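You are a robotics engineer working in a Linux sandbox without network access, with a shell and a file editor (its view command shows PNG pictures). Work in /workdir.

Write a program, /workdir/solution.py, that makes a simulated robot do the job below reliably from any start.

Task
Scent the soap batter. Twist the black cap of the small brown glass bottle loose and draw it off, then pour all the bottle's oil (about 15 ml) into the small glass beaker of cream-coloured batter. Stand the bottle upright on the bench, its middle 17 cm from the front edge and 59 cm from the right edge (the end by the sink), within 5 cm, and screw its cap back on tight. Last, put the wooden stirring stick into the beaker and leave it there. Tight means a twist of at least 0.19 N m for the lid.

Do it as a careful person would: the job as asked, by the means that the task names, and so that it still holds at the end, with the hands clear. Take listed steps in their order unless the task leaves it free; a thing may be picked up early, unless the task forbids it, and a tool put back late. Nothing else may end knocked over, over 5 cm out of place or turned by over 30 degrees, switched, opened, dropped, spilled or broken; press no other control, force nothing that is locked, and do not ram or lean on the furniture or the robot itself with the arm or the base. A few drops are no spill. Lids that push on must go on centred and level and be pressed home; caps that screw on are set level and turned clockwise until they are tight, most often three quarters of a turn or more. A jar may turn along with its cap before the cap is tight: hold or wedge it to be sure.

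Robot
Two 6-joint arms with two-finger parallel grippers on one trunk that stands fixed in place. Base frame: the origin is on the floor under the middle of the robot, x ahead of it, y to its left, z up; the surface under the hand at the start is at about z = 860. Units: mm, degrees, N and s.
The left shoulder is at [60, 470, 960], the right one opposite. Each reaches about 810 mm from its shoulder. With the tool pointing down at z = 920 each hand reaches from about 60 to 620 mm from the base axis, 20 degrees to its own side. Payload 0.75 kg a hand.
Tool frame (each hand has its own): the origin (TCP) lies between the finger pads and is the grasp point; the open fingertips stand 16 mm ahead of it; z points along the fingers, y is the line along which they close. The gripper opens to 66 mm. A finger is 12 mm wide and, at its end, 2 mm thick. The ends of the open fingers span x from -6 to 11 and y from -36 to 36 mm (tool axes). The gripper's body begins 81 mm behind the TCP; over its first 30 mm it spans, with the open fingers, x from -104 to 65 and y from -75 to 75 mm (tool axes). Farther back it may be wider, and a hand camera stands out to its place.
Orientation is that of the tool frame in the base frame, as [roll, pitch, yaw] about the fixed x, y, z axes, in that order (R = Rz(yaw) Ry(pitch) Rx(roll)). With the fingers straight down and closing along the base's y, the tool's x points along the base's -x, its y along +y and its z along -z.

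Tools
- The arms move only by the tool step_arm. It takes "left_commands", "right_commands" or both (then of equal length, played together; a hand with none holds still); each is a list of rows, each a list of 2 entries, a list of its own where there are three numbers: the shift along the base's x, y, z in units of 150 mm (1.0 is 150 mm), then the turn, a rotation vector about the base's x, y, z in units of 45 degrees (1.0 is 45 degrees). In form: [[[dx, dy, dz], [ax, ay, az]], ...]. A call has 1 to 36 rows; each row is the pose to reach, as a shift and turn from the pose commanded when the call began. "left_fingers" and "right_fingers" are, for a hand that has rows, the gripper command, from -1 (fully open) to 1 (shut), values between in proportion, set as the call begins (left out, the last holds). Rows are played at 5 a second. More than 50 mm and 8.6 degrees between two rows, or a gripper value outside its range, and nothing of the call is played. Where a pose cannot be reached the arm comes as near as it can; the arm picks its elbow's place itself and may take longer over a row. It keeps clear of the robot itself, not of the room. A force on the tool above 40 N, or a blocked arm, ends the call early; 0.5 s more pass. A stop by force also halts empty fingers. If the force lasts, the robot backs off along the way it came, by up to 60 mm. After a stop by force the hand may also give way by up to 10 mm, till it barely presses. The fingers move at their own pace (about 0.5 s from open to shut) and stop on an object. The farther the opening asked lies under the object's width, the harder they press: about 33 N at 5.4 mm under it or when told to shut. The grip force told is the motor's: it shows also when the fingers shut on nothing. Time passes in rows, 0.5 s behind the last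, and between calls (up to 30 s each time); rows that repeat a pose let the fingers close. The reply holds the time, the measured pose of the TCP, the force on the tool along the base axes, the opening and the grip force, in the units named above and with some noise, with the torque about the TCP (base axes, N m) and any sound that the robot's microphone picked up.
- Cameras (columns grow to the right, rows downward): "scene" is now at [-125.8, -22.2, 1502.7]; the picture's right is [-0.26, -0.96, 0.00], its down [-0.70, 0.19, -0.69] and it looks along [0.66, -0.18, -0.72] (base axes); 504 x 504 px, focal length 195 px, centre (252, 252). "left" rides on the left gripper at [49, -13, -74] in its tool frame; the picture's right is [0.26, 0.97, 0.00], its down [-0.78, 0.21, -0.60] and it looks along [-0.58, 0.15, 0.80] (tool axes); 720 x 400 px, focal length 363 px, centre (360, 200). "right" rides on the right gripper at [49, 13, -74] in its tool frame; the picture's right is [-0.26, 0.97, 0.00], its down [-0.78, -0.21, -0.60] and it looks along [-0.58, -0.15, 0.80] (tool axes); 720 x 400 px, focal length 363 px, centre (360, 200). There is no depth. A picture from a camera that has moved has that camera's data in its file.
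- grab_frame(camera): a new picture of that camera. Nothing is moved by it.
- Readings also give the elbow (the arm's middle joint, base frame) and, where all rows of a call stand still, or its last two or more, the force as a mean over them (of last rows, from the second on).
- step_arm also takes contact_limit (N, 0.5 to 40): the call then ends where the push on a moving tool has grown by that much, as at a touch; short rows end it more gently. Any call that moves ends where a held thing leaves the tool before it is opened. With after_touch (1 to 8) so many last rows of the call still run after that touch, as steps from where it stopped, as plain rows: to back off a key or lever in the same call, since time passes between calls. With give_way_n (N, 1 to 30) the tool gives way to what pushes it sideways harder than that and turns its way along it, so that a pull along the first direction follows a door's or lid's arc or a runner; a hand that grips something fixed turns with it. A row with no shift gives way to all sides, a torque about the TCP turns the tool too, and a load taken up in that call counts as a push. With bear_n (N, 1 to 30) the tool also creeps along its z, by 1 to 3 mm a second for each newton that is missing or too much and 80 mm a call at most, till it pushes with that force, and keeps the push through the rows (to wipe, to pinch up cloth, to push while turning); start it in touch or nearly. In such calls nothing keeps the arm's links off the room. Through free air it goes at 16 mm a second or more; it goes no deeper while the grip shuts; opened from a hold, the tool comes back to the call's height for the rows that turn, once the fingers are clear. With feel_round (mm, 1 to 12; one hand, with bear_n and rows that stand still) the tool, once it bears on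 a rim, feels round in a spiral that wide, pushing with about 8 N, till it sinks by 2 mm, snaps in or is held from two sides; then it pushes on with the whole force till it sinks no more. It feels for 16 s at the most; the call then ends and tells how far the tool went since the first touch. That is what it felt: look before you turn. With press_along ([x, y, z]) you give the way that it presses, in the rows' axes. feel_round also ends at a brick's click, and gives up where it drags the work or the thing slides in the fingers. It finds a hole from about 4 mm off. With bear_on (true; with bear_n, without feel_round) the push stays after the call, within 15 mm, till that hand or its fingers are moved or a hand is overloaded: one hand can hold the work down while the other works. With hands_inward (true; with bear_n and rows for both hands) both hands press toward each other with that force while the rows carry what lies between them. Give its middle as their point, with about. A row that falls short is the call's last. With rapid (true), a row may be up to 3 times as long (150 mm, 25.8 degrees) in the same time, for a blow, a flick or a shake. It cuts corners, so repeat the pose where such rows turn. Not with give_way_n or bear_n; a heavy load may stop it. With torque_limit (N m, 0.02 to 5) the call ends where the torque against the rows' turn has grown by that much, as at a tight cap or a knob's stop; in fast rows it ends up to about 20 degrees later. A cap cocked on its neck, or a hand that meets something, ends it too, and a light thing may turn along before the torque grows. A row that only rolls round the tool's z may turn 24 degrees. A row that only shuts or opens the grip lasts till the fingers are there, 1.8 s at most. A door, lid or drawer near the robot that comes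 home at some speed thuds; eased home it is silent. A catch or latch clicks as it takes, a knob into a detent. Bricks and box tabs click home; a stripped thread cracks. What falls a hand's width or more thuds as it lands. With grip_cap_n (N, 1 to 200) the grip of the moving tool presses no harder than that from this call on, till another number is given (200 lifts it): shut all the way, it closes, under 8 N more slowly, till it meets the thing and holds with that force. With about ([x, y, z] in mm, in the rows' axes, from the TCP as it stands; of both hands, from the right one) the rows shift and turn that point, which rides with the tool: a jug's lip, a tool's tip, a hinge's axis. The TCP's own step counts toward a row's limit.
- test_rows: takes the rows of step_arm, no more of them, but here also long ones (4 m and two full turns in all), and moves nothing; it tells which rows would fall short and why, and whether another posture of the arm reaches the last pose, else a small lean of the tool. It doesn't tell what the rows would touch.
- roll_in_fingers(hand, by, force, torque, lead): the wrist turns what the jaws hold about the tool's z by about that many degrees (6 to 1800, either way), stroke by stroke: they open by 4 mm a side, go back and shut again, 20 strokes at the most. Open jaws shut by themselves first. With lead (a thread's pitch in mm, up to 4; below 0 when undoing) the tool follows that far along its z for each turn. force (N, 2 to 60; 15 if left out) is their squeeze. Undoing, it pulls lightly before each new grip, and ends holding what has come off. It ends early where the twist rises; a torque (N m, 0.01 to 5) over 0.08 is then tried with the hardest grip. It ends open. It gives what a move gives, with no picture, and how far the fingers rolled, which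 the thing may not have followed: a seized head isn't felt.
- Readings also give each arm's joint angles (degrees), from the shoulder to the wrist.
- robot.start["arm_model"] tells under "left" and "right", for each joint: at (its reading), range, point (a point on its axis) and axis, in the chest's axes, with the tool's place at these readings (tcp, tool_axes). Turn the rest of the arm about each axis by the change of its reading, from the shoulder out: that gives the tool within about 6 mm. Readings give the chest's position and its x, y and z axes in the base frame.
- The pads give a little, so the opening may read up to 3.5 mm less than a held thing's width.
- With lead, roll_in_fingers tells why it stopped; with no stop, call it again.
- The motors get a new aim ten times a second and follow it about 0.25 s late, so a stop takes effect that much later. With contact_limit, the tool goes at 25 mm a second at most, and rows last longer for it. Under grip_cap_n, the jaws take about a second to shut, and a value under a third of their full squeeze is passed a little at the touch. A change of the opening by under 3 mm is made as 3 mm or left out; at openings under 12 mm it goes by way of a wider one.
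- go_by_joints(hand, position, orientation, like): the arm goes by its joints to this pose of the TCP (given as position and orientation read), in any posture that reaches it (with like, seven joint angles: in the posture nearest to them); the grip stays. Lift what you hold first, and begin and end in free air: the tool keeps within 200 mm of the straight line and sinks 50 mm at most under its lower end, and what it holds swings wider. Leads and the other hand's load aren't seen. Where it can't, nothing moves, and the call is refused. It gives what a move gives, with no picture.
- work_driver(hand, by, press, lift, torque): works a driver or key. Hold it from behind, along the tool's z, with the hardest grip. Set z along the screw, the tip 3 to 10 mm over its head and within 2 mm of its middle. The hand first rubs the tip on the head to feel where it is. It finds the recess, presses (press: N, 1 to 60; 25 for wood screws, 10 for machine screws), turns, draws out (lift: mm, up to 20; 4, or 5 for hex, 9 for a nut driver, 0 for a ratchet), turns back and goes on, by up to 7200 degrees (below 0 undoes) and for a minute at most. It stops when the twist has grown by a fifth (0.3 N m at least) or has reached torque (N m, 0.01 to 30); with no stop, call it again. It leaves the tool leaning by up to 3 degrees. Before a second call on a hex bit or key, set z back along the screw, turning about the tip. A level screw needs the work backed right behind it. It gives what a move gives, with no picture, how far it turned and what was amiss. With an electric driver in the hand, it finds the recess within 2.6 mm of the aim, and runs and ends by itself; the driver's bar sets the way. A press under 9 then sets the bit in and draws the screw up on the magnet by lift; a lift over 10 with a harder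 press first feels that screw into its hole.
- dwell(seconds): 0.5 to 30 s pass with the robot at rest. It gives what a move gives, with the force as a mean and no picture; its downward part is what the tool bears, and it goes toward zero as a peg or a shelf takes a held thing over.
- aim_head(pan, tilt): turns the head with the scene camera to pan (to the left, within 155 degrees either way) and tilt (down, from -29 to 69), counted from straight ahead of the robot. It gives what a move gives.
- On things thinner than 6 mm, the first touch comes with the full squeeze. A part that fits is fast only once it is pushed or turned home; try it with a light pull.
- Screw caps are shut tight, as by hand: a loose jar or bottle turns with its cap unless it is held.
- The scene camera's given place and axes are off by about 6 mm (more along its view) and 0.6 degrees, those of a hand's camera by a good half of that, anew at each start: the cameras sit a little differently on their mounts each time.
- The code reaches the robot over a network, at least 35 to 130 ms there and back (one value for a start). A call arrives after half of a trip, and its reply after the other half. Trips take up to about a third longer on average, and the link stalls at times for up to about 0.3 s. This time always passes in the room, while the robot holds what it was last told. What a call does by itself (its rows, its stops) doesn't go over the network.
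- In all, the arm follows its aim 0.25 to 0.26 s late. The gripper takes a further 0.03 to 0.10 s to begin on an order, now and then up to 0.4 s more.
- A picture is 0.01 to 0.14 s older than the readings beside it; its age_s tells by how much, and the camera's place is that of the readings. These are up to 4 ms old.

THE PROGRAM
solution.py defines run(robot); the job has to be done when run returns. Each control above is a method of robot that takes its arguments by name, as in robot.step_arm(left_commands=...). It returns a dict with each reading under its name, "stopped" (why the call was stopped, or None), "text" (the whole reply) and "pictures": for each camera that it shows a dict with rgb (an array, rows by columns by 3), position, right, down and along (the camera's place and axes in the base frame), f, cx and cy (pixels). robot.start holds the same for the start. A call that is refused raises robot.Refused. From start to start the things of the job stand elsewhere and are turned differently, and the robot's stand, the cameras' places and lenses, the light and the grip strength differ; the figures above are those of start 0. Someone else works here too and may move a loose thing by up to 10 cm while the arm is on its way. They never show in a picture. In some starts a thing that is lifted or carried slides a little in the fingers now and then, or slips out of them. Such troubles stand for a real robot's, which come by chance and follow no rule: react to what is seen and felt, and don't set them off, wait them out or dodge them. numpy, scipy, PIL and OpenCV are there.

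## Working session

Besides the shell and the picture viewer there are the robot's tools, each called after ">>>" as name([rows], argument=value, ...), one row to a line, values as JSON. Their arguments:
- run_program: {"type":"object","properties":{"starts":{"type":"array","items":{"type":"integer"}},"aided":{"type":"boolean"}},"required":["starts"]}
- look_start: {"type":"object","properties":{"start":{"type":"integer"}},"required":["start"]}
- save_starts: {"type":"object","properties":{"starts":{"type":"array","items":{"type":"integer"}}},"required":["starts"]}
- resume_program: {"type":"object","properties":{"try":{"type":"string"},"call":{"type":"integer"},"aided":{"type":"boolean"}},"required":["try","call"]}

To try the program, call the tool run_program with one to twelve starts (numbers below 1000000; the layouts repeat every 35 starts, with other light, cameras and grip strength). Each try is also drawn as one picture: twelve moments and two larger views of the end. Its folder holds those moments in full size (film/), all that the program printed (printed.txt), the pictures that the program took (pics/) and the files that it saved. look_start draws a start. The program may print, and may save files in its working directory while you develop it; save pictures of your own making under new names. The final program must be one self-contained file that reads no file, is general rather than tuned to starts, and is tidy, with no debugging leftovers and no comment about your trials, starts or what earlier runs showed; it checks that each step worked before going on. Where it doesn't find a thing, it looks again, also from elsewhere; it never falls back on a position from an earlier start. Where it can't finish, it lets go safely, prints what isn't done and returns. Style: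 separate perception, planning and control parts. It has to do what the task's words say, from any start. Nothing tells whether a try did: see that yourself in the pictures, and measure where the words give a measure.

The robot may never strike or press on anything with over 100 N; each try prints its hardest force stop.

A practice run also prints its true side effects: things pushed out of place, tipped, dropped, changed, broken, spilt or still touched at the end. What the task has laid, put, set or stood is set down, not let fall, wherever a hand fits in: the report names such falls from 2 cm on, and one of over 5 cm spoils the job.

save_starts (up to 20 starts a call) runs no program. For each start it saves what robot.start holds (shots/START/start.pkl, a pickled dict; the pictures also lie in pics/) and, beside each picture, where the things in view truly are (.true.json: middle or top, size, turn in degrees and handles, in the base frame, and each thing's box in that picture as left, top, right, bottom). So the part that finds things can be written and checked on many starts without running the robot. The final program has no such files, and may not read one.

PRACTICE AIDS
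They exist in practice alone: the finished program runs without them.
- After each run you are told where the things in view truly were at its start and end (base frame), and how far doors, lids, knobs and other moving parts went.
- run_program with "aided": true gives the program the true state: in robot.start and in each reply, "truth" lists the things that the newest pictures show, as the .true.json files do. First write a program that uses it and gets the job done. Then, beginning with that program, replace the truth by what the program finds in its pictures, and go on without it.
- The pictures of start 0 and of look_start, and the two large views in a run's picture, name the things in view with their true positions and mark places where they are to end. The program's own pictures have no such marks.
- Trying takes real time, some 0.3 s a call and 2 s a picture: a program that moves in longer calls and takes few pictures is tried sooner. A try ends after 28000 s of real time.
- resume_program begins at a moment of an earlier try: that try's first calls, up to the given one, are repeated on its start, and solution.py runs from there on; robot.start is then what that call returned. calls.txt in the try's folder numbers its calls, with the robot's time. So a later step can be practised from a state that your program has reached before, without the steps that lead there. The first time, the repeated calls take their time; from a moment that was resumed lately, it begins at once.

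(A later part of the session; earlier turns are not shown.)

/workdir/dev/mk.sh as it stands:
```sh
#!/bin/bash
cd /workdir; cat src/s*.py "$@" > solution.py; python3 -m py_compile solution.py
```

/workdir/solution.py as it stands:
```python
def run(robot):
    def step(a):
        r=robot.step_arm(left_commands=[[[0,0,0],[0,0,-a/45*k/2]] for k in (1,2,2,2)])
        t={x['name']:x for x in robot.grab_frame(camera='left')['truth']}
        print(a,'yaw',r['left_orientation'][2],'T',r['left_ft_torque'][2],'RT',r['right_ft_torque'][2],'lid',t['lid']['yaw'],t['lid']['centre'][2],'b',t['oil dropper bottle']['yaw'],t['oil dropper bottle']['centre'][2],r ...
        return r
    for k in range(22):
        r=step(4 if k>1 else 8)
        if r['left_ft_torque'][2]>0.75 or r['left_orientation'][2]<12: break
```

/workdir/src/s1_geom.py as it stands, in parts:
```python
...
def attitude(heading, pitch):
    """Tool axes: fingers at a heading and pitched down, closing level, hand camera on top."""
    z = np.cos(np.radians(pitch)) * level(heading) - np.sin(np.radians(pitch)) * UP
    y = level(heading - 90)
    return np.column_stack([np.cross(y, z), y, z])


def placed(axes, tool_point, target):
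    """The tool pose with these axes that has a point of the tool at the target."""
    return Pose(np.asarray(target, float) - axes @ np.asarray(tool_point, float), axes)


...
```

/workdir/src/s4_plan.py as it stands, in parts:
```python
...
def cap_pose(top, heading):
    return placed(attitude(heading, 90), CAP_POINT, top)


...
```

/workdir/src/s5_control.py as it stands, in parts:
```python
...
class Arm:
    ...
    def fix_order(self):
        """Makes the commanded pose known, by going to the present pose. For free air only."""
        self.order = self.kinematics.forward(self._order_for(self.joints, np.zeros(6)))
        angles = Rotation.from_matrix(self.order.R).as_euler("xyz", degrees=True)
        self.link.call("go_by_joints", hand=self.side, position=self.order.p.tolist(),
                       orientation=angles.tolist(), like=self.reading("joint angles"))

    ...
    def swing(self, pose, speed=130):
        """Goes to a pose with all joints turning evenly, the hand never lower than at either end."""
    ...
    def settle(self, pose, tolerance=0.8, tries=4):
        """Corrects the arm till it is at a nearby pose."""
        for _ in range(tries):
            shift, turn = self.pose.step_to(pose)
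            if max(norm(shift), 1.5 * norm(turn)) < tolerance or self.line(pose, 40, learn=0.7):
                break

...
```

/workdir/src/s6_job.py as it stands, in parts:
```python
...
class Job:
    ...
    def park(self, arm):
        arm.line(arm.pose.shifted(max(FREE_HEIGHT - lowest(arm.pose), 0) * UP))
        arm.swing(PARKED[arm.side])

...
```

```bash
cd /workdir; cat src/s4_plan.py src/s5_control.py
```

```text
# ======================================================================== planning

PARKED = {"left": Pose(np.array([290.0, 350, 1130]), attitude(60, 90)),
          "right": Pose(np.array([300.0, -300, 1130]), attitude(20, 55))}
FREE_HEIGHT = BENCH_Z + BEAKER_HEIGHT + 22      # above all that stands on the bench's front half

# The right hand holds the bottle from behind and above, low enough to leave the cap free.
HOLD_PITCH, HOLD_HEIGHT, HOLD_POINT = 37.0, 33.0, np.array([4.0, 0.0, 9.0])
# The left hand holds the cap from above. It turns between these headings, counted from the right
# hand's, without meeting the right hand's camera.
CAP_POINT, STROKE_ENDS = np.array([1.0, 0.0, 0.0]), (-10.0, 48.0)
STICK_POINT, STICK_HOLD_HEIGHT = np.array([4.0, 0.0, 5.0]), 165.0

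# Views for the survey: heading, pitch and roll of the hand, the place on the bench, its distance.
SURVEY_VIEWS = {
    "left": [(180, 90, 0, (360, 110), 310), (120, 100, 0, (350, 100), 290), (70, 80, 0, (350, 100), 280),
             (10, 78, 0, (350, 130), 280), (35, 90, 0, (350, 130), 270)],
    "right": [(180, 90, 0, (380, -130), 330), (125, 85, 0, (300, -400), 330), (110, 85, 0, (350, -90), 300),
              (40, 60, 0, (350, 20), 290), (20, 40, 25, (350, 90), 300), (42, 34, -20, (380, 70), 310),
              (15, 35, 0, (500, -20), 340)]}


def lowest(pose):
    return pose.out(HAND)[:, 2].min()


def viewing(model, axes, target, distance, rise=0.3):
    """The tool pose from which the camera sees a target above the middle of its picture."""
    return placed(axes, model.nominal_mount.out(unit(np.array([0, -rise, 1])) * distance), target)


def survey_poses(side, model):
    return [viewing(model, attitude(heading, pitch) @ rotation([0, 0, roll]), at_height(place, BENCH_Z), distance)
            for heading, pitch, roll, place, distance in SURVEY_VIEWS[side]]


def comfort(model, poses):
    """1 if the arm takes all poses with ease; 0 or less if it is stretched or twisted at one."""
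    worst = 1.0
    for pose in poses:
        q = model.joints(pose)
        if q is None:
            return -9.0
        worst = min(worst, (q[2] - 24) / 24, (160 - q[2]) / 20, (q[4] - 11) / 14, (122 - q[4]) / 8,
                    (66 - q[1]) / 10, (168 - abs(q[3])) / 20, (168 - abs(q[5])) / 15)
    return worst


def room(poses, beaker):
    """1 if the hand stays well off the beaker at all poses; 0 or less if it all but touches."""
    points = np.concatenate([pose.out(HAND) for pose in poses])
    beside = norm(points[:, :2] - beaker[:2]) - BEAKER_RADIUS - 5
    above = points[:, 2] - BENCH_Z - BEAKER_HEIGHT
    return min((np.maximum(beside, above).min() - 8) / 22, 1.0)


def best(options):
    """Of (margin, cost, plan) options, the plan with the best margin less cost; None if none has a margin."""
    options = [option for option in options if option[0] > 0]
    return max(options, key=lambda option: option[0] - option[1])[2] if options else None


def hold_pose(foot, heading):
    return placed(attitude(heading, HOLD_PITCH), HOLD_POINT, foot + HOLD_HEIGHT * UP)


def over_hold(hold, share=1.0):
    """A pose on the right hand's way down to the bottle."""
    return hold.shifted(share * (110 * UP - 25 * level(heading_of(hold.R[:, 2]))))


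def cap_pose(top, heading):
    return placed(attitude(heading, 90), CAP_POINT, top)


def hold_options(models, foot, beaker):
    """Ways for the right hand to hold a standing bottle while the left hand works its cap."""
    for heading in range(-10, 80, 5):
        way = [over_hold(hold_pose(foot, heading), share) for share in (0, 0.2, 0.4, 0.6, 1)]
        caps = [cap_pose(foot + height * UP, heading + end) for end in STROKE_ENDS for height in (80, 160)]
        margin = min(comfort(models["right"], way + [way[0].shifted(125 * UP)]), comfort(models["left"], caps), room(way, beaker))
        yield margin, abs(heading - 30) / 200, heading


def plan_hold(models, foot, beaker):
    """The right hand's heading for a standing bottle; None if the hand cannot get at it."""
    return best(hold_options(models, foot, beaker))


def plan_stand(models, middle, spots, beaker):
    """The spot and heading for standing the bottle that suit both hands, near the middle if it can be."""
    return best((margin, cost + norm(spot - middle) / 80, (spot, heading))
                for spot in spots for margin, cost, heading in hold_options(models, spot, beaker))


def around(middle, radii):
    return [middle + radius * level(heading) for radius in radii for heading in range(0, 360, 45 if radius else 360)]


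def pour_poses(heading, bottle, beaker, short):
    """Poses, 3 degrees of roll apart, that turn the held bottle over with its mouth above the beaker.

    short: how far the mouth stays short of the beaker's middle, to spare the arm's reach.
    """
    mouth = bottle.out(BOTTLE_HEIGHT * UP)
    ring = BOTTLE_RADIUS * np.array([level(angle) for angle in range(0, 360, 45)])
    outside = np.concatenate([hand_points(2 * BOTTLE_RADIUS), bottle.out(ring), bottle.out(ring + 50 * UP)])
    poses, lacks = [], []
    for roll in np.linspace(0, 180, 61):
        axes = attitude(heading, np.interp(roll, [0, 60], [HOLD_PITCH, 5])) @ rotation([0, 0, roll])
        throw = (axes @ bottle.R[:, 2]) * [5, 5, 0]
        back = (short + np.interp(roll, [0, 54], [55, 0])) * level(heading)
        height = BEAKER_HEIGHT + np.interp(roll, [0, 45, 85, 180], [115, 85, 42, 38])
        poses.append(placed(axes, mouth, at_height(beaker, BENCH_Z + height) - throw - back))
        points = poses[-1].out(outside)
        near = norm(points[:, :2] - beaker[:2]) < BEAKER_RADIUS + 15
        lacks.append(max(BENCH_Z + BEAKER_HEIGHT + 14 - points[near, 2].min(initial=np.inf), 0))
    lifts = uniform_filter1d(maximum_filter1d(np.array(lacks, float), 5), 5)
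    return [pose.shifted(lift * UP) for pose, lift in zip(poses, lifts)]


def plan_pour(model, bottle, beaker):
    options = [(abs(heading - 15) / 150 + short / 40, pour_poses(heading, bottle, beaker, short))
               for heading in range(-15, 44, 4) for short in (0, 6, 12)]
    return best((comfort(model, poses[::4]), cost, poses) for cost, poses in options)


def plan_watch(model, beaker):
    """A pose of the left hand, well off the pouring hand, that shows the beaker above the held cap."""
    target = at_height(beaker, BENCH_Z + 70)
    options = [(heading, viewing(model, attitude(heading, 28), target, 350, 0.38)) for heading in range(-100, -55, 5)]
    return best((comfort(model, [pose]), abs(heading + 75) / 100, pose) for heading, pose in options)


def stick_pose(stick, heading, pitch):
    return placed(attitude(heading, pitch), STICK_POINT, stick.out(STICK_HOLD_HEIGHT * UP))


def before_stick(grasp):
    return grasp.shifted(25 * UP - 70 * level(heading_of(grasp.R[:, 2])))


def plan_stick_grasp(model, stick):
    """A grasp of the stick's upper end from which it can be drawn out of its pot."""
    options = []
    for heading in range(-10, 30, 5):
        for pitch in range(0, 40, 5):
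            grasp = stick_pose(stick, heading, pitch)
            margin = comfort(model, [before_stick(grasp), grasp, grasp.shifted((POT_HEIGHT + 30) * UP)])
            options.append((margin, abs(heading) / 60 + abs(pitch - 20) / 150, grasp))
    return best(options)


def plan_stick_drop(model, stick, beaker):
    """Poses with the held stick over the beaker, and on its floor, leaning almost to its rim."""
    options = []
    for heading in range(-20, 55, 5):
        for side in (-90, -135, 180):
            towards = level(heading + side)
            axes = attitude(heading, 20)
            axes = rotation(turn_between(axes @ stick.R[:, 2], UP + 0.28 * towards)) @ axes
            down = placed(axes, stick.p, at_height(beaker, BENCH_Z + BEAKER_FLOOR + 3) - 5 * towards)
            poses = [down.shifted((BEAKER_HEIGHT + 25) * UP), down]
            margin = min(comfort(model, poses), (lowest(down) - BENCH_Z - 42) / 20)
            options.append((margin, abs(heading - 10) / 150, poses))
    return best(options)


# ======================================================================== control

class Link:
    """The robot's calls, and its newest readings."""

    def __init__(self, robot):
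        self.robot, self.readings = robot, dict(robot.start)

    def call(self, name, **arguments):
        reply = getattr(self.robot, name)(**arguments)
        self.readings.update(reply)
        return reply


class Arm:
    """Moves one arm to true poses, making up for the sag and friction of its soft joints."""

    def __init__(self, link, side):
        self.link, self.side = link, side
        mount = self._reported().inverse().then(Camera.of(link.readings["pictures"][side]).pose)
        self.model = ArmModel(side, mount)
        self.kinematics = self.model.kinematics
        self.order = self._reported()
        self.trim = np.zeros((2, 6))

    def reading(self, name):
        return self.link.readings[f"{self.side}_{name}"]

    def _reported(self):
        axes = Rotation.from_euler("xyz", self.reading("orientation"), degrees=True).as_matrix()
        return Pose(np.array(self.reading("position"), float), axes)

    @property
    def joints(self):
        return self.kinematics.inverse(self._reported())

    @property
    def pose(self):
        return self.model.tool(self.joints)

    @property
    def opening(self):
        return self.reading("grip_width")

    def picture(self):
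        reply = self.link.call("grab_frame", camera=self.side)
        return View(self.side, reply["pictures"][self.side], self.joints)

    def fix_order(self):
        """Makes the commanded pose known, by going to the present pose. For free air only."""
        self.order = self.kinematics.forward(self._order_for(self.joints, np.zeros(6)))
        angles = Rotation.from_matrix(self.order.R).as_euler("xyz", degrees=True)
        self.link.call("go_by_joints", hand=self.side, position=self.order.p.tolist(),
                       orientation=angles.tolist(), like=self.reading("joint angles"))

    def _order_for(self, q, sense):
        """The command that brings the joints to q while they move in the given senses (0: at rest)."""
        elbow, wrist, tool = self.kinematics.chain(q)
        outward = level(self.kinematics.sign * q[0])
        load = (wrist + tool.p) / 2
        at_shoulder, at_elbow = (load - self.kinematics.shoulder) @ outward / 1000, (load - elbow) @ outward / 1000
        sag = np.array([0, 2.7 * at_shoulder, 1.3 * at_elbow, 0, 0, 0])
        friction = np.array([0.2, 0.3 + 1.9 * at_shoulder, 0.62, 0.27, 0.33, 0.28])
        return q - sag + sense * friction + (self.trim[0] * (1 - sense) + self.trim[1] * (1 + sense)) / 2

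    def _play(self, orders, **options):
        """Plays commanded poses as rows. Returns why they were stopped, or None."""
        poses, last = [], self.order
        for order in orders:
            shift, turn = last.step_to(order)
            parts = int(max(norm(shift) / 45, norm(turn) / 8)) + 1
            poses += [last.towards(order, (k + 1) / parts) for k in range(parts)]
            last = order
        for start in range(0, len(poses), 36):
            part = poses[start:start + 36]
            rows = [[(shift / 150).tolist(), (turn / 45).tolist()] for shift, turn in map(self.order.step_to, part)]
            stopped = self.link.call("step_arm", **{f"{self.side}_commands": rows}, **options)["stopped"]
            self.order = self._reported() if stopped else part[-1]
            if stopped:
                return stopped
        return None

    def follow(self, path, learn=0.0, **options):
        """Leads the joints along a path and leaves them at rest at its end."""
        anchor, sense, orders = self.joints, np.zeros(6), []
        for q in path:
            moving = np.abs(q - anchor) > 0.04
            sense, anchor = np.where(moving, np.sign(q - anchor), sense), np.where(moving, q, anchor)
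            orders.append(self._order_for(q, sense))
        orders += [orders[-1], self._order_for(path[-1], np.zeros(6))]
        stopped = self._play([self.kinematics.forward(q) for q in orders], **options)
        if not stopped:
            lag = np.clip(path[-1] - self.joints, -0.6, 0.6)
            self.trim += learn * lag * np.array([sense < 0, sense > 0])
        return stopped

    def _joints_at(self, pose):
        q = self.model.joints(pose)
        if q is None:
            raise Trouble(f"a place is beyond the {self.side} arm's reach")
        return q

    def _shares(self, pose, speed):
        """Eased shares of the way to a pose, one for each row."""
        shift, turn = self.pose.step_to(pose)
        rows = int(max(norm(shift), 5 * norm(turn)) / (speed / 5)) + 2
        return (1 - np.cos(np.linspace(0, np.pi, rows + 1)[1:])) / 2

    def swing(self, pose, speed=130):
        """Goes to a pose with all joints turning evenly, the hand never lower than at either end."""
        start, end = self.joints, self._joints_at(pose)
        floor, path = min(lowest(self.pose), lowest(pose)), []
        for share in self._shares(pose, speed):
            q = start + share * (end - start)
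            tool = self.model.tool(q)
            raised = self.model.joints(tool.shifted(max(floor - lowest(tool), 0) * UP))
            path.append(q if raised is None else raised)
        return self.follow(path)

    def line(self, pose, speed=80, **options):
        """Goes to a pose in a straight line."""
        start = self.pose
        return self.through([start.towards(pose, share) for share in self._shares(pose, speed)], **options)

    def through(self, poses, **options):
        return self.follow([self._joints_at(pose) for pose in poses], **options)

    def settle(self, pose, tolerance=0.8, tries=4):
        """Corrects the arm till it is at a nearby pose."""
        for _ in range(tries):
            shift, turn = self.pose.step_to(pose)
            if max(norm(shift), 1.5 * norm(turn)) < tolerance or self.line(pose, 40, learn=0.7):
                break

    def roll(self, angle, advance=0.0, speed=60, **options):
        """Turns the last joint alone by an angle about the tool's z, advancing along it."""
        axis, rows = self.order.R[:, 2], int(abs(angle) / (speed / 5)) + 1
        end = self.order.turned(angle * axis, self.order.p).shifted(advance * axis)
        return self._play([self.order.towards(end, (k + 1) / rows) for k in range(rows)], **options)

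    def press(self, shift, **options):
        """Shifts the command alone: against something that holds, the arm pushes 1 to 2 N for each mm."""
        return self._play([self.order.shifted(share * np.asarray(shift)) for share in (0.5, 1, 1)], **options)

    def grip(self, opening, force=200):
        """Sets the fingers; on a thing they stop and hold it with no more than the force."""
        command = float(np.clip(1 - 2 * opening / FULL_OPENING, -1, 1))
        self._play([self.order] * 3, grip_cap_n=force, **{f"{self.side}_fingers": command})
        return self.opening
```

```bash
cd /workdir; cat src/s6_job.py; cat dev/harness.py dev/stubs.py dev/lib.py dev/mm.py
```

```text
# ======================================================================== the job

class Job:
    def __init__(self, robot):
        self.link = Link(robot)
        self.left, self.right = Arm(self.link, "left"), Arm(self.link, "right")
        self.models = {"left": self.left.model, "right": self.right.model}
        self.survey = Survey(self.models)
        self.foot = self.beaker = self.stick = self.place = None    # where things were last seen
        self.heading = None                                         # of the right hand at the bottle
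        self.capped = True
        self.held_bottle = None

    def look(self, arm):
        return self.survey.add(arm.picture())

    def park(self, arm):
        arm.line(arm.pose.shifted(max(FREE_HEIGHT - lowest(arm.pose), 0) * UP))
        arm.swing(PARKED[arm.side])

    # ---------------------------------------------------------------- finding things

    def look_round(self):
        for arm in (self.left, self.right):
            self.survey.add(View(arm.side, self.link.readings["pictures"][arm.side], arm.joints))
        for arm in (self.left, self.right):
            arm.fix_order()
        self.park(self.right)
        for arm in (self.left, self.right):
            views = []
            for pose in survey_poses(arm.side, arm.model):
                arm.swing(pose)
                views.append(self.look(arm))
            arm.model.fingertips = see_fingertips(views, arm.model.nominal_mount)
            if arm is self.left:
                self.park(arm)
        self.survey.refine()
        views = self.survey.views
        self.place = find_place(views)
        self.foot = find_bottle(views, True)
        self.beaker = find_beaker(views)
        self.stick = find_stick(views)

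    # ---------------------------------------------------------------- the bottle

    def take_bottle(self):
        """Closes the right hand on the standing bottle."""
        right = self.right
        for _ in range(5):
            self.heading = plan_hold(self.models, self.foot, self.beaker)
            if self.heading is None:
                raise Trouble("the right hand cannot get at the bottle")
            right.swing(over_hold(hold_pose(self.foot, self.heading)))
            expected, self.foot = self.foot, find_bottle([self.look(right)], self.capped, self.foot)
            if norm(self.foot - expected) > 12:
                continue
            hold = hold_pose(self.foot, self.heading)
            right.line(over_hold(hold, 0.4))
            self.look(right)
            right.line(hold, 50)
            if self.close_on_bottle():
                return
            right.line(over_hold(hold))
        raise Trouble("the right hand did not get the bottle")

    def close_on_bottle(self):
        right = self.right
        foot = find_bottle([self.look(right)], self.capped, self.foot, 12)
        if foot is None:
            return False
        self.foot = foot
        right.settle(hold_pose(foot, self.heading))
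        if abs(right.grip(0) - (2 * BOTTLE_RADIUS - 1.5)) > 3:
            right.grip(FULL_OPENING)
            return False
        right.press(-3 * UP)
        self.look(right)
        return True

    def uncap(self):
        left, right = self.left, self.right
        stroke = STROKE_ENDS[1] - STROKE_ENDS[0]
        start = self.heading + STROKE_ENDS[0]
        left.swing(cap_pose(self.foot + 190 * UP, start))
        left.line(cap_pose(self.foot + 130 * UP, start))
        self.foot = find_bottle([self.look(left)], True, self.foot, 12)
        left.line(cap_pose(self.foot + CAP_TOP_TIGHT * UP, start), 50)
        self.foot = find_bottle([self.look(left)], True, self.foot, 12)
        left.grip(40)
        left.settle(cap_pose(self.foot + (CAP_TOP_TIGHT + 0.5) * UP, start))
        for turns in range(1, 13):
            self.pinch_cap()
            left.roll(-stroke, -THREAD_PITCH * stroke / 360 * (turns < 6))
            if turns * stroke > 330 and self.cap_comes_off():
                break
            left.grip(36)
            left.roll(stroke)
        else:
            raise Trouble("the cap does not come off")
        self.capped = False
        left.line(left.pose.shifted(16 * UP), 25)
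        left.line(left.pose.shifted(50 * UP))
        view = self.look(left)
        self.foot = find_bottle([view], False, self.foot, 12)
        cap_in_hand(view)
        self.park(left)

    def pinch_cap(self):
        if abs(self.left.grip(0) - (2 * CAP_RADIUS - 1.5)) > 2.5:
            raise Trouble("the left fingers missed the cap")

    def cap_comes_off(self):
        """Pulls a little at the cap, and gives the pull up if the bottle comes along."""
        left, right = self.left, self.right
        seat, bottle_z = left.pose, right.pose.p[2]
        left.line(seat.shifted(7 * UP), 20)
        if (left.pose.p[2] - seat.p[2]) - (right.pose.p[2] - bottle_z) > 4.5:
            return True
        left.line(seat, 20)
        return False

    def see_held_bottle(self):
        self.held_bottle = bottle_in_hand(self.look(self.right), self.held_bottle)
        return self.held_bottle

    def pour(self):
        left, right = self.left, self.right
        self.held_bottle = right.pose.inverse().then(upright(self.foot))
        self.see_held_bottle()
        right.line(right.pose.shifted(10 * UP), 25)
        self.see_held_bottle()
        right.line(right.pose.shifted(118 * UP))
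        for _ in range(4):
            poses = plan_pour(right.model, self.see_held_bottle(), self.beaker)
            if poses is None:
                raise Trouble("the right hand cannot pour where the beaker stands")
            right.line(poses[0])
            left.swing(plan_watch(left.model, self.beaker))
            expected, self.beaker = self.beaker, find_beaker([self.look(left)], self.beaker)
            if norm(self.beaker - expected) < 15:
                break
            self.park(left)
        poses = plan_pour(right.model, self.see_held_bottle(), self.beaker)
        right.line(poses[0])
        right.through(poses[1:25])
        right.picture()
        right.through(poses[25:])
        self.link.call("dwell", seconds=4)
        right.picture()
        right.through(poses[-3::-2])
        self.look(left)
        self.park(left)

    def stand_bottle(self):
        right = self.right
        self.foot, self.heading = plan_stand(self.models, self.place, around(self.place, (0, 12, 24)), self.beaker)

        def standing():
            bottle = self.see_held_bottle()
            axes = attitude(self.heading, HOLD_PITCH)
            pose = placed(rotation(turn_between(axes @ bottle.R[:, 2], UP)) @ axes, bottle.p, self.foot)
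            return pose.shifted(max(BENCH_Z + 4 - lowest(pose), 0) * UP)

        right.line(standing().shifted(125 * UP))
        right.line(standing().shifted(30 * UP))
        right.line(standing().shifted(6 * UP), 30)
        right.line(standing().shifted(-1 * UP), 12)
        right.grip(40)
        right.grip(FULL_OPENING)
        if not self.close_on_bottle():
            raise Trouble("the bottle does not stand where it was put")

    def set_cap_on(self):
        left = self.left
        start = self.heading + STROKE_ENDS[1]
        left.swing(cap_pose(self.foot + 200 * UP, start))
        left.line(cap_pose(self.foot + 155 * UP, start))
        view = self.look(left)
        self.foot, cap = find_bottle([view], False, self.foot, 12), cap_in_hand(view)

        def cap_at(height, offset):
            axes = attitude(start, 90)
            return placed(rotation(turn_between(axes @ cap.R[:, 2], UP)) @ axes, cap.p, self.foot + offset + height * UP)

        on_rim = BOTTLE_HEIGHT + CAP_HEIGHT
        for offset in around(np.zeros(3), (0, 1.8, 3.6)):
            left.line(cap_at(on_rim + 4, offset), 40)
            left.settle(cap_at(on_rim + 4, offset), 0.5)
            left.line(cap_at(on_rim - 6, offset), 15)
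            if left.pose.out(cap.p)[2] < BENCH_Z + on_rim - 3.5:
                break
        else:
            raise Trouble("the cap does not go onto the neck")
        left.line(cap_at(CAP_TOP_LOOSE - 1, left.pose.out(cap.p) * [1, 1, 0] - self.foot * [1, 1, 0]), 12)
        left.grip(40)

    def screw_cap_tight(self):
        left = self.left
        stroke = STROKE_ENDS[1] - STROKE_ENDS[0]
        self.foot = find_bottle([self.look(left)], True, self.foot, 12)
        left.settle(cap_pose(self.foot + (CAP_TOP_LOOSE - 0.5) * UP, self.heading + STROKE_ENDS[1]))
        for _ in range(12):
            self.pinch_cap()
            if left.roll(stroke, THREAD_PITCH * stroke / 360, speed=25, torque_limit=0.25):
                break
            left.grip(36)
            left.roll(-stroke)
        self.capped = True
        left.grip(FULL_OPENING)
        self.look(left)
        left.line(left.pose.shifted(70 * UP))
        self.park(left)
        self.right.grip(FULL_OPENING)
        self.right.line(over_hold(self.right.pose))
        self.look(self.right)

    # ---------------------------------------------------------------- the stick

    def put_stick(self):
        right = self.right
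        grasp = plan_stick_grasp(right.model, self.stick)
        self.park(right)
        views = []
        for heading in (-15, 20):
            right.swing(viewing(right.model, attitude(heading, 15), self.stick.out(120 * UP), 260, 0.25))
            views.append(self.look(right))
        self.stick = find_stick(views)
        grasp = plan_stick_grasp(right.model, self.stick)
        right.swing(before_stick(grasp))
        self.look(right)
        right.line(grasp, 50)
        right.settle(grasp)
        self.look(right)
        right.grip(0)
        held = right.pose.inverse().then(self.stick)
        held = stick_in_hand(self.look(right), held)
        right.line(right.pose.shifted((POT_HEIGHT + 30) * UP))
        held = stick_in_hand(self.look(right), held)
        over, down = plan_stick_drop(right.model, held, self.beaker)
        right.line(right.pose.shifted([min(over.p[0] - right.pose.p[0], -100), 0, 0]))
        right.line(over)
        view = self.look(right)
        self.beaker, held = find_beaker([view], self.beaker), stick_in_hand(view, held)
        over, down = plan_stick_drop(right.model, held, self.beaker)
        right.line(over)
        right.line(down.shifted(20 * UP), 50)
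        self.look(right)
        right.line(down.shifted(-2 * UP), 15)
        right.grip(24)
        right.grip(FULL_OPENING)
        self.look(right)
        right.line(right.pose.shifted(70 * UP))
        self.look(right)
        self.park(right)

    def steps(self):
        return [self.look_round, self.take_bottle, self.uncap, self.pour, self.stand_bottle, self.set_cap_on,
                self.screw_cap_tight, self.put_stick]


def run(robot):
    for step in Job(robot).steps():
        step()

# ---- development harness
import pickle,time,sys,traceback
np.set_printoptions(precision=1,suppress=True,linewidth=220)
class D: n=0; calls=0; G=None; truth={}; step=''; job=None; log=None
def LOG(*a): print(*a,file=D.log,flush=True)
def short(x):
    if isinstance(x,Pose): return f'Pose({x.p},{x.R[:,2]*57.3})'
    if isinstance(x,(float,np.floating)): return f'{x:.2f}'
    if isinstance(x,(tuple,list)): return '('+', '.join(map(short,x))+')'
    return str(x)
def tr(name):
    t=D.truth.get(name)
    return None if t is None else (D.G.out(t['centre']) if D.G else np.array(t['centre']))
def tline(*names): return ' '.join(f"{n[:3]}{tr(n)}y{D.truth[n].get('yaw')}t{D.truth[n].get('tilt')}" for n in names if n in D.truth)
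_call=Link.call
def call(self,name,**a):
    r=_call(self,name,**a); D.calls+=1; fresh=[]
    for t in r.get('truth',[]):
        o=D.truth.get(t['name'])
        if o and 'centre' in t and t['name'] not in('oil dropper bottle','lid','stirring stick','soap mould') and norm(np.subtract(t['centre'],o['centre']))>3: print('MOVED',D.step,D.calls,t['name'],o['centre'],t['centre'])
        D.truth[t['name']]=t
    extra=[l for l in r['text'].split('\n') if l and not l.startswith(('left_','right_','time_s','chest','head','left joints','right joints','stops so far'))]
    if name=='step_arm':
        h='left' if 'left_commands' in a else 'right'; arm=getattr(D.job,h)
        LOG(D.calls,r['time_s'],sys._getframe(2).f_code.co_name,h[0],arm.pose.p,round(heading_of(arm.pose.R[:,0])),'F',r[h+'_contact_force'],'Tz',r[h+'_ft_torque'][2],'w',r[h+'_grip_width'],*extra)
    if name!='grab_frame' and (extra or r['stopped']) and 'torque grew' not in str(r['stopped']): print('TEXT',D.step,D.calls,name,extra)
    return r
Link.call=call
def keep(v,arm):
    D.n+=1; v.name=f'v{D.n:03d}_{v.side[0]}_{D.step}'; v.opening=arm.opening; v.truth=dict(D.truth); v.call=D.calls; D.views.append(v)
    if v.tool is None: v.tool=arm.pose; v.camera=v.camera.at(v.tool.then(arm.model.mount(arm.model.errors)))
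_pic=Arm.picture
def picture(self): v=_pic(self); keep(v,self); return v
Arm.picture=picture
_add=Survey.add
def add(self,v):
    if not hasattr(v,'name'): keep(v,getattr(D.job,v.side))
    _add(self,v); LOG('   ',v.name,'ties',v.ties,tline('oil dropper bottle','lid') if 'stick' not in D.step else tline('stirring stick'))
    if D.G is not None: dump(v)
    return v
Survey.add=add
def dump(v):
    pickle.dump(dict(side=v.side,rgb=v.rgb.astype(np.uint8),cam=(*v.camera.pose,v.camera.focal,v.camera.centre),tool=tuple(v.tool),joints=v.joints,opening=v.opening,truth=v.truth,G=D.G and tuple(D.G),ties=v.ties,call=v.call),open(v.name+'.pkl','wb')); v.dumped=True
_refine=Survey.refine
def refine(self):
    _refine(self)
    if D.truth:
        sys.path.insert(0,'/workdir/dev'); import bmap
        M,K,KP=pickle.load(open('/workdir/dev/map.pkl','rb')); off=bmap.offset(D.truth.values()); A=[];B=[]
        for v in self.views[2::3]:
            x,idx,u=bmap.locate(dict(rgb=v.rgb,f=v.camera.focal,cx=360,cy=200),v.camera.pose.p-off,v.camera.pose.R,M,K,KP,passes=(25,4))
            if len(idx)>15: A.append(KP[idx]+off[:2]); B.append(v.camera.on_level(u,860)[:,:2])
        A,B=np.concatenate(A),np.concatenate(B); a,b=A-A.mean(0),B-B.mean(0)
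        th=np.degrees(np.arctan2((a[:,0]*b[:,1]-a[:,1]*b[:,0]).sum(),(a*b).sum())); R=rotation([0,0,th])
        D.G=Pose(np.r_[B.mean(0),0]-R@np.r_[A.mean(0),0],R)
        LOG('gauge',th.round(2),D.G.out([350,100,0])-[350,100,0],'scale',np.sqrt((b**2).sum()/(a**2).sum()).round(4))
    else: D.G=upright([0,0,0])
    LOG('ties',[v.ties for v in self.views])
    for h,m in self.models.items(): LOG(h,m.errors,m.fingertips)
    for v in self.views: dump(v)
Survey.refine=refine
def traced(name):
    f=globals()[name]
    def g(*a,**k):
        r=f(*a,**k); LOG('     ',name,short(r)); return r
    globals()[name]=g
def run(robot):
    D.log=open('log.txt','w'); D.views=[]; D.truth={t['name']:t for t in robot.start.get('truth',[])}
    job=D.job=Job(robot); t0=time.process_time()
    for n in list(globals()):
        if n.startswith('find_') or n.endswith('_in_hand'): traced(n)
    try:
        for step in job.steps():
            D.step=step.__name__; LOG('==',D.step,D.calls); step()
        print('done, cpu',round(time.process_time()-t0))
    except Exception: print('FAILED in',D.step,D.calls,traceback.format_exc()[-400:]); LOG(traceback.format_exc())
    for v in D.views:
        if not hasattr(v,'dumped'): dump(v)
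def find_place(views): return at_height(tr('stirring stick')+[-340,360,0],860)
def find_bottle(views,capped,near=None,reach=None): return at_height(tr('lid') if capped else tr('oil dropper bottle'),860)
def find_beaker(views,near=None): return at_height(tr('batter beaker'),860)
def find_stick(views): return upright(tr('stirring stick')-95*UP)
def cap_in_hand(view): return Pose(view.tool.into(tr('lid'))-[0,0,9],np.diag([1.,-1,-1]))
def bottle_in_hand(view,last): return Pose(view.tool.into(tr('oil dropper bottle'))-40*last.R[:,2],last.R)
def stick_in_hand(view,last): return Pose(view.tool.into(tr('stirring stick'))-95*last.R[:,2],last.R)
import glob,sys,os,json
exec(''.join(open(f).read() for f in sorted(glob.glob('/workdir/src/s[0-4]*.py'))))
import pickle,time
np.set_printoptions(precision=1,suppress=True,linewidth=190)
def load(f):
    f=sorted(glob.glob(f))[0]; D=pickle.load(open(f,'rb'))
    v=View(D['side'],dict(rgb=D['rgb'],position=[0,0,0],right=[1,0,0],down=[0,1,0],along=[0,0,1],f=363,cx=360,cy=200),D['joints'])
    v.camera=Camera(Pose(*D['cam'][:2]),*D['cam'][2:]); v.tool=Pose(*D['tool']); v.D=D; v.name=f
    v.G=Pose(*D['G']) if D['G'] else None
    v.at=lambda n:v.G.out(D['truth'][n]['centre'])
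    return v
def crop(v,centre,half,scale,pts=(),gamma=.7,text=''):
    c=np.round(centre).astype(int); hx,hy=(half,half) if np.isscalar(half) else half
    M=np.array([[scale,0,-(c[0]-hx)*scale],[0,scale,-(c[1]-hy)*scale]],float)
    im=cv2.warpAffine((255*(v.rgb[...,::-1]/255)**gamma).astype(np.uint8),M,(int(2*hx*scale),int(2*hy*scale)),flags=cv2.INTER_CUBIC)
    for P,col in zip(pts,[(0,0,255),(0,255,0),(255,0,0),(255,0,255),(0,255,255)]*9):
        for p in np.reshape(P,(-1,2)): cv2.circle(im,tuple(int(a) for a in np.clip((M@[*p,1])*4,-9999,9999)),4,col,-1,cv2.LINE_AA,2)
    cv2.putText(im,text,(3,12),0,.45,(0,0,255),1); return im
def sheet(ims,cols,out='/workdir/v/a.png'):
    h=max(i.shape[0] for i in ims); w=max(i.shape[1] for i in ims); M=np.zeros((-(-len(ims)//cols)*h,cols*w,3),np.uint8)
    for k,i in enumerate(ims): M[k//cols*h:k//cols*h+i.shape[0],k%cols*w:k%cols*w+i.shape[1]]=i
    cv2.imwrite(out,M)
import sys,cv2,numpy as np
# mm.py out cols scale gamma files...
out,cols,sc,g=sys.argv[1],int(sys.argv[2]),float(sys.argv[3]),float(sys.argv[4])
ims=[]
for f in sys.argv[5:]:
    crop=None
    if '@' in f: f,c=f.split('@'); crop=list(map(int,c.split(',')))
    im=cv2.imread(f)
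    if crop: im=im[crop[1]:crop[3],crop[0]:crop[2]]
    im=(255*(im/255.)**g).astype(np.uint8)
    im=cv2.resize(im,None,fx=sc,fy=sc,interpolation=cv2.INTER_CUBIC if sc>1 else cv2.INTER_AREA)
    cv2.putText(im,f.split('/')[-1][:-4],(3,12),0,0.45,(0,0,255),1)
    ims.append(im)
h=max(i.shape[0] for i in ims); w=max(i.shape[1] for i in ims)
rows=-(-len(ims)//cols)
M=np.zeros((rows*h,cols*w,3),np.uint8)
for k,i in enumerate(ims): M[k//cols*h:k//cols*h+i.shape[0],k%cols*w:k%cols*w+i.shape[1]]=i
cv2.imwrite(out,M)
```

```bash
cd /workdir; sed -n 1,140p runs/014_start14/log.txt | cut -c1-330
```

```text
== look_round 0
    v001_l_look_round ties 0 oil[380. 190. 900.]y-60.0t0 lid[380. 190. 934.]y-60.0t0
    v002_r_look_round ties 26 oil[380. 190. 900.]y-60.0t0 lid[380. 190. 934.]y-60.0t0
3 3.4 follow r [ 272.1  -82.7 1158.5] -179 F [2.0, 5.6, 4.8] Tz -0.02 w 66.0
4 11.2 follow r [ 306.7 -260.  1154.2] -22 F [7.3, 10.0, 11.2] Tz -0.12 w 66.0
5 14.0 follow r [ 299.1 -301.  1131. ] 20 F [1.6, 1.1, 0.6] Tz -0.01 w 66.0
6 16.4 follow l [ 303.5   94.2 1080.5] 180 F [-5.5, 6.3, -8.3] Tz -0.05 w 66.0
    v003_l_look_round ties 115 oil[380. 190. 900.]y-60.0t0 lid[380. 190. 934.]y-60.0t0
8 20.6 follow l [ 296.1  166.5 1051.5] 120 F [-1.4, 2.5, -4.5] Tz -0.02 w 66.0
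    v004_l_look_round ties 155 oil[380. 190. 900.]y-60.0t0 lid[380. 190. 934.]y-60.0t0
10 24.9 follow l [ 341.7  115.  1056.8] 70 F [-0.9, -0.3, -2.7] Tz 0.06 w 66.0
    v005_l_look_round ties 153 oil[380. 190. 900.]y-60.0t0 lid[380. 190. 934.]y-60.0t0
12 29.4 follow l [ 352.6  143.3 1058.2] 10 F [1.0, -0.7, 0.0] Tz -0.05 w 66.0
    v006_l_look_round ties 118 oil[380. 190. 900.]y-60.0t0 lid[380. 190. 934.]y-60.0t0
14 32.7 follow l [ 378.9  163.3 1042.8] 35 F [6.2, -5.2, 2.2] Tz 0.02 w 66.0
    v007_l_look_round ties 116 oil[380. 190. 900.]y-60.0t0 lid[380. 190. 934.]y-60.0t0
16 35.0 follow l [ 379.3  163.3 1041.9] 35 F [4.4, -4.4, 1.9] Tz 0.03 w 66.0
17 38.0 follow l [ 289.9  350.6 1130. ] 60 F [-0.1, 1.8, -1.7] Tz -0.01 w 66.0
18 45.8 follow r [ 320.8 -144.5 1114.8] -146 F [-9.5, -14.7, -13.0] Tz 0.01 w 66.0
19 48.6 follow r [ 319.2 -113.3 1096.7] -180 F [7.0, 9.1, 7.2] Tz -0.05 w 66.0
    v008_r_look_round ties 215 oil[380. 190. 900.]y-60.0t0 lid[380. 190. 934.]y-60.0t0
21 52.9 follow r [ 289.7 -357.8 1100.6] 125 F [2.1, 0.3, -0.3] Tz 0.0 w 66.0
    v009_r_look_round ties 48 oil[380. 190. 900.]y-60.0t0 lid[380. 190. 934.]y-60.0t0
23 57.1 follow r [ 350.8  -53.9 1071.9] 110 F [8.2, 12.0, 8.6] Tz 0.0 w 66.0
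    v010_r_look_round ties 303 oil[380. 190. 900.]y-60.0t0 lid[380. 190. 934.]y-60.0t0
25 65.9 follow r [ 326.   -29.5 1069.2] -21 F [10.2, 20.9, 8.5] Tz -0.16 w 66.0
26 68.8 follow r [ 312.5  -27.9 1056.5] 40 F [-1.0, -4.7, -5.3] Tz 0.14 w 66.0
    v011_r_look_round ties 161 oil[380. 190. 900.]y-60.0t0 lid[380. 190. 934.]y-60.0t0
28 72.8 follow r [ 235.5   11.2 1022.1] -15 F [0.7, -7.5, -6.1] Tz 0.29 w 66.0
    v012_r_look_round ties 205 oil[380. 190. 900.]y-60.0t0 lid[380. 190. 934.]y-60.0t0
30 77.3 follow r [ 265.8  -25.5 1029.5] 75 F [0.1, 4.8, -0.3] Tz -0.14 w 66.0
    v013_r_look_round ties 232 oil[380. 190. 900.]y-60.0t0 lid[380. 190. 934.]y-60.0t0
32 81.1 follow r [ 344.8  -79.8 1052.8] 15 F [-0.8, -8.1, -5.8] Tz 0.34 w 66.0
    v014_r_look_round ties 281 oil[380. 190. 900.]y-60.0t0 lid[380. 190. 934.]y-60.0t0
gauge 0.56 [-2.1  4.   0. ] scale 0.9972
ties [0, 22, 109, 152, 173, 124, 124, 191, 44, 295, 169, 205, 202, 232]
left [ -0.3  -0.3   0.2   0.2   0.3  -0.2  -1.1   3.3  -0.1   5.9  -0.6 -10.6   0.2   0.1  -0. ] [  0.3 -15.4 104.6]
right [-0.7  0.   0.1  4.6 -1.2  0.3  1.1 -3.3  2.6 -0.7  1.4 -2.2  0.1  0.  -0. ] [ -2.1 -15.8  97.4]
      find_place [431.1 138.1 860. ]
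      find_bottle [377.  194.3 860. ]
      find_beaker [611.4  52.6 860. ]
      find_stick Pose([ 771.1 -221.9  864. ],[ 0.   0.  57.3])
== take_bottle 33
34 91.2 follow r [ 357.3  166.1 1004.6] 55 F [4.1, 12.3, 2.2] Tz -0.18 w 66.0
    v015_r_take_bottle ties 182 oil[377.  194.3 900. ]y-60.0t0 lid[377.  194.3 934. ]y-60.0t0
      find_bottle [377.  194.3 860. ]
36 94.5 follow r [366.7 178.1 940. ] 55 F [6.2, 19.6, 1.9] Tz -0.17 w 66.0
    v016_r_take_bottle ties 175 oil[377.  194.3 900. ]y-60.0t0 lid[377.  194.3 934. ]y-60.0t0
38 97.6 follow r [371.4 186.8 893.2] 55 F [6.7, 20.5, -1.7] Tz -0.14 w 66.0
    v017_r_take_bottle ties 70 oil[377.  194.3 900. ]y-60.0t0 lid[377.  194.3 934. ]y-60.0t0
      find_bottle [377.  194.3 860. ]
40 100.1 follow r [370.6 187.2 896.5] 55 F [0.9, 6.2, -1.2] Tz -0.01 w 66.0
41 101.5 follow r [372.7 185.4 892.5] 55 F [-5.5, -16.0, -2.6] Tz 0.17 w 66.0
42 103.1 follow r [371.4 186.7 893.2] 55 F [4.5, 10.8, -1.0] Tz -0.17 w 66.0
43 104.6 follow r [371.5 187.2 895.9] 55 F [4.0, 8.2, -1.1] Tz -0.15 w 66.0
44 106.2 grip r [371.8 187.3 896.4] 55 F [0.1, -0.6, -0.9] Tz 0.14 w 30.6
45 107.4 press r [371.8 187.3 896.5] 55 F [3.7, 9.7, 0.5] Tz -0.11 w 30.6
    v018_r_take_bottle ties 81 oil[377.  194.3 900. ]y-60.0t0 lid[377.  194.3 935. ]y-60.0t0
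== uncap 46
47 110.9 follow l [ 376.   193.1 1050.2] 45 F [-3.0, 2.2, -3.9] Tz 0.06 w 66.0
48 112.9 follow l [377.6 193.3 988.8] 45 F [11.7, -9.2, 5.1] Tz 0.0 w 66.0
    v019_l_uncap ties 23 oil[377.  194.3 900. ]y-60.0t0 lid[377.  194.3 935. ]y-60.0t0
      find_bottle [377.  194.3 860. ]
50 115.6 follow l [375.9 193.8 950. ] 45 F [2.2, -1.4, 6.7] Tz -0.02 w 66.0 left hand out of reach, approached as far as the arm can: row 5 (row 5: the arm would meet the other arm; short by 5.0 mm and 0.0 degrees)
    v020_l_uncap ties 35 oil[377.  194.3 900. ]y-60.0t0 lid[377.  194.3 935. ]y-60.0t0
      find_bottle [377.  194.3 860. ]
52 117.8 grip l [375.5 193.5 947.5] 45 F [-3.5, 4.1, 1.3] Tz -0.02 w 40.0
53 118.8 follow l [374.9 194.  946.6] 45 F [1.8, -2.0, 3.8] Tz 0.03 w 40.0 left hand out of reach, approached as far as the arm can: row 2 (row 2: the arm would meet the other arm; short by 11.0 mm and 1.0 degrees)
54 119.6 follow l [374.7 194.2 946.3] 45 F [0.8, -1.6, 3.2] Tz 0.03 w 40.0 left hand out of reach, approached as far as the arm can: row 1 (row 1: the arm would meet the other arm; short by 12.0 mm and 2.0 degrees)
55 120.3 follow l [374.6 194.3 946.1] 45 F [2.0, -0.9, 3.0] Tz 0.01 w 40.0 left hand out of reach, approached as far as the arm can: row 1 (row 1: the arm would meet the other arm; short by 6.0 mm and 1.0 degrees)
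56 121.1 follow l [374.7 194.4 946.2] 45 F [0.7, -1.2, 3.2] Tz -0.01 w 40.0 left hand out of reach, approached as far as the arm can: row 1 (row 1: the arm would meet the other arm; short by 14.0 mm and 2.0 degrees)
57 122.5 grip l [374.6 194.1 946. ] 45 F [3.5, -2.5, 4.1] Tz 0.01 w 22.2
58 125.1 roll l [375.5 194.3 946.5] 102 F [6.3, -5.5, 6.0] Tz -0.1 w 22.2
59 127.3 grip l [375.6 194.3 946.7] 103 F [-2.6, 1.8, 0.0] Tz 0.02 w 36.3
60 129.9 roll l [372.5 197.4 944.9] 45 F [-8.8, 8.0, -1.3] Tz 0.05 w 36.3
61 131.3 grip l [372.9 196.6 945.2] 45 F [-4.8, 4.6, -0.2] Tz 0.11 w 22.4
62 134.0 roll l [375.7 195.5 945.3] 102 F [7.1, -6.4, 5.3] Tz -0.13 w 22.2
63 136.2 grip l [375.8 195.5 945.5] 103 F [-2.5, 2.3, -1.9] Tz 0.01 w 36.3
64 138.8 roll l [372.8 197.7 945.9] 45 F [-7.4, 7.2, -0.3] Tz 0.06 w 36.3
65 140.2 grip l [373.1 196.5 945.9] 45 F [-7.2, 7.1, 0.1] Tz 0.04 w 22.7
66 142.8 roll l [375.9 195.8 945.9] 103 F [5.2, -3.1, 4.9] Tz -0.11 w 22.4
67 145.0 grip l [376.  195.8 946.1] 103 F [-2.4, 1.1, -1.2] Tz 0.03 w 36.5
68 147.6 roll l [372.9 198.1 946.1] 45 F [-12.3, 11.2, -3.5] Tz -0.02 w 36.5
69 148.9 grip l [373.6 197.1 946.5] 45 F [-5.1, 6.0, 0.6] Tz -0.01 w 22.4
70 151.7 roll l [376.3 196.2 946.4] 103 F [10.4, -8.0, 7.7] Tz -0.14 w 22.4
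71 153.9 grip l [376.4 196.2 946.6] 103 F [-2.2, 1.5, -0.7] Tz 0.03 w 36.3
72 156.5 roll l [372.8 197.8 947.1] 46 F [-11.1, 10.3, -4.0] Tz 0.04 w 36.3
73 157.9 grip l [373.3 196.9 947.5] 45 F [-11.0, 10.5, -0.4] Tz 0.02 w 22.4
74 160.5 roll l [377.  195.9 947.2] 102 F [10.8, -7.4, 8.8] Tz -0.11 w 22.2
75 162.5 grip l [377.1 195.9 947.3] 102 F [-1.8, 1.7, -0.4] Tz 0.02 w 36.3
76 165.2 roll l [372.8 197.5 947.8] 45 F [-6.9, 7.6, -0.7] Tz 0.03 w 36.3
77 166.6 grip l [373.8 196.4 947.8] 45 F [0.2, 1.6, 2.6] Tz 0.09 w 22.2
78 169.2 roll l [376.3 195.8 947.6] 102 F [12.5, -8.2, 8.7] Tz -0.1 w 22.2
79 170.7 follow l [374.6 197.2 953. ] 103 F [8.0, -6.5, 2.6] Tz -0.02 w 22.2
80 172.7 follow l [373.1 199.2 969.7] 103 F [5.1, -4.1, 4.0] Tz 0.0 w 22.2
81 174.7 follow l [ 371.9  201.4 1018.9] 103 F [7.1, -6.5, 6.2] Tz -0.01 w 22.2
    v021_l_uncap ties 81 oil[376.  195.3 901. ]y-58.0t3 lid[ 370.   203.3 1009. ]y-75.0t6
      find_bottle [376.  195.3 860. ]
      cap_in_hand Pose([ 2.4 -1.6  1.2],[  0.    0.  -57.3])
83 176.9 follow l [ 371.5  203.4 1016.4] 103 F [8.4, -7.9, 5.3] Tz 0.0 w 22.2
84 179.9 follow l [ 286.4  354.2 1125.2] 60 F [-7.1, 5.3, -9.7] Tz 0.0 w 22.2
== pour 84
    v022_r_pour ties 108 oil[376.  195.3 901. ]y-58.0t3 lid[ 286.5  355.5 1116. ]y-118.0t2
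      bottle_in_hand Pose([-24.   -1.   28.9],[ 45.9   0.2 -34.3])
86 182.6 follow r [372.  188.1 910.7] 55 F [6.1, 15.0, -0.9] Tz 0.02 w 30.6
    v023_r_pour ties 138 oil[377.  195.3 914. ]y-58.0t2 lid[ 287.5  355.5 1117. ]y-118.0t2
      bottle_in_hand Pose([-24.2  -0.6  28.6],[ 45.9   0.2 -34.3])
88 186.3 follow r [ 372.9  188.3 1026.5] 56 F [9.1, 23.5, 4.2] Tz -0.09 w 30.6
    v024_r_pour ties 134 oil[ 377.   195.3 1030. ]y-58.0t3 lid[ 287.5  355.5 1117. ]y-118.0t2
      bottle_in_hand Pose([-24.   -0.1  28.5],[ 45.9   0.2 -34.3])
90 189.0 follow r [ 376.5  181.8 1024.8] 55 F [-5.5, -16.2, -3.4] Tz -0.04 w 30.6 stops so far: 1, the hardest at 40 N stopped in row 4 (right hand): the force on the tool passed its limit at 40 N (the readings are from after the stop); the commanded pose is now the measured one
91 196.8 follow l [ 519.5  253.8 1096.1] -127 F [-12.2, 2.0, -2.7] Tz -0.29 w 22.2 stops so far: 1, the hardest at 40 N
92 199.6 follow l [ 568.3  266.1 1088.8] -74 F [14.0, -2.4, 2.8] Tz 0.31 w 22.2 stops so far: 1, the hardest at 40 N
    v025_l_pour ties 192 oil[ 381.1  189.4 1029. ]y-58.0t3 lid[ 569.5  256.2 1084. ]y110.0t60
      find_beaker [611.4  52.6 860. ]
    v026_r_pour ties 184 oil[ 380.1  189.4 1029. ]y-58.0t3 lid[ 569.5  256.2 1083. ]y110.0t60
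      bottle_in_hand Pose([-24.9  -0.7  28.3],[ 45.9   0.2 -34.3])
95 203.9 follow r [ 388.8  169.5 1049.8] 52 F [-13.6, -33.2, -10.1] Tz 0.05 w 30.6 stops so far: 2, the hardest at 40 N stopped in row 5 (right hand): the force on the tool passed its limit at 40 N (the readings are from after the stop); the commanded pose is now the measured one
96 210.8 follow r [ 599.9   97.2 1015. ] -56 F [-0.2, -0.8, -1.8] Tz 0.07 w 30.4 stops so far: 2, the hardest at 40 N
98 218.7 follow r [ 624.7   67.7 1044.9] -124 F [8.8, 15.7, -13.7] Tz -0.4 w 29.9 stops so far: 2, the hardest at 40 N
99 219.9 follow r [ 626.3   65.9 1045.2] -150 F [5.1, 6.4, -4.9] Tz -0.12 w 29.9 stops so far: 2, the hardest at 40 N
102 231.8 follow r [ 552.4   16.7 1043.7] 33 F [12.3, 15.3, 5.4] Tz -0.18 w 29.9 stops so far: 2, the hardest at 40 N
    v029_l_pour ties 220 oil[ 557.7   20.1 1049. ]y-73.0t4 lid[ 569.5  255.2 1083. ]y109.0t59
104 234.1 follow l [ 570.3  270.  1069.2] -71 F [20.8, -1.0, 2.4] Tz -0.26 w 22.2 stops so far: 2, the hardest at 40 N
105 241.9 follow l [ 319.9  322.1 1104. ] 94 F [11.5, -4.6, 4.8] Tz 0.1 w 22.0 stops so far: 2, the hardest at 40 N
106 244.6 follow l [ 288.2  353.8 1120.8] 60 F [-5.4, 1.4, -9.0] Tz 0.0 w 22.0 stops so far: 2, the hardest at 40 N
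== stand_bottle 106
    v030_r_stand_bottle ties 51 oil[ 557.7   20.1 1048. ]y-73.0t4 lid[ 286.5  353.5 1110. ]y-120.0t2
      bottle_in_hand Pose([-23.9   0.4  26.7],[ 45.9   0.2 -34.3])
108 249.7 follow r [ 422.5  134.4 1035.6] 45 F [-8.9, -19.7, -9.1] Tz 0.16 w 29.9 stops so far: 2, the hardest at 40 N
    v031_r_stand_bottle ties 196 oil[ 427.6  139.8 1041. ]y-60.0t4 lid[ 287.5  353.5 1111. ]y-120.0t2
      bottle_in_hand Pose([-23.6  -0.2  27.2],[ 45.9   0.2 -34.3])
110 253.5 follow r [423.9 132.8 937. ] 46 F [-4.9, -13.9, -3.4] Tz 0.19 w 29.9 stops so far: 2, the hardest at 40 N
    v032_r_stand_bottle ties 151 oil[429.6 137.8 942. ]y-61.0t4 lid[ 287.5  353.5 1112. ]y-119.0t2
      bottle_in_hand Pose([-24.3  -0.2  27.3],[ 45.9   0.2 -34.3])
112 256.9 follow r [424.3 131.8 911.6] 45 F [-3.5, -10.7, -3.6] Tz 0.21 w 29.7 stops so far: 2, the hardest at 40 N
    v033_r_stand_bottle ties 107 oil[428.6 136.8 914. ]y-60.0t4 lid[ 288.5  353.5 1112. ]y-119.0t2
      bottle_in_hand Pose([-25.7  -0.4  27.6],[ 45.9   0.2 -34.3])
114 260.9 follow r [426.1 132.6 909.7] 45 F [-0.4, -3.7, -1.1] Tz 0.0 w 29.7 stops so far: 2, the hardest at 40 N
115 262.2 grip r [426.4 133.4 911.2] 45 F [5.7, 12.5, -1.5] Tz -0.23 w 39.8 stops so far: 2, the hardest at 40 N
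```

```bash
cd /workdir; cat > dev/x7.py <<'E'

import re
def run(robot):
    np.set_printoptions(precision=0,suppress=True,linewidth=250)
    job=Job(robot); L,R=job.left,job.right
    for a in (L,R): a.fix_order()
    job.park(L)
    out=open('log.txt','w')
    for H,foot in ((25,[360,130,990]),(55,[380,190,990])):
      foot=np.array(foot,float)
      for pitch in (37,31):
        hold=placed(attitude(H,pitch),HOLD_POINT,foot+HOLD_HEIGHT*UP)
        R.swing(hold); R.settle(hold)
        res=[]
        for rel in range(-60,130,10):
            poses=[cap_pose(foot+h*UP,H+rel) for h in (200,130,110,100,90,80,70,60,50)]
            rows=[[(s/150).tolist(),(t/45).tolist()] for s,t in map(L.order.step_to,poses)]
            r=robot.test_rows(left_commands=rows)
            print(H,pitch,rel,r['text'][:900],file=out)
E
dev/mk.sh dev/x7.py
```

```text
(no output)
```

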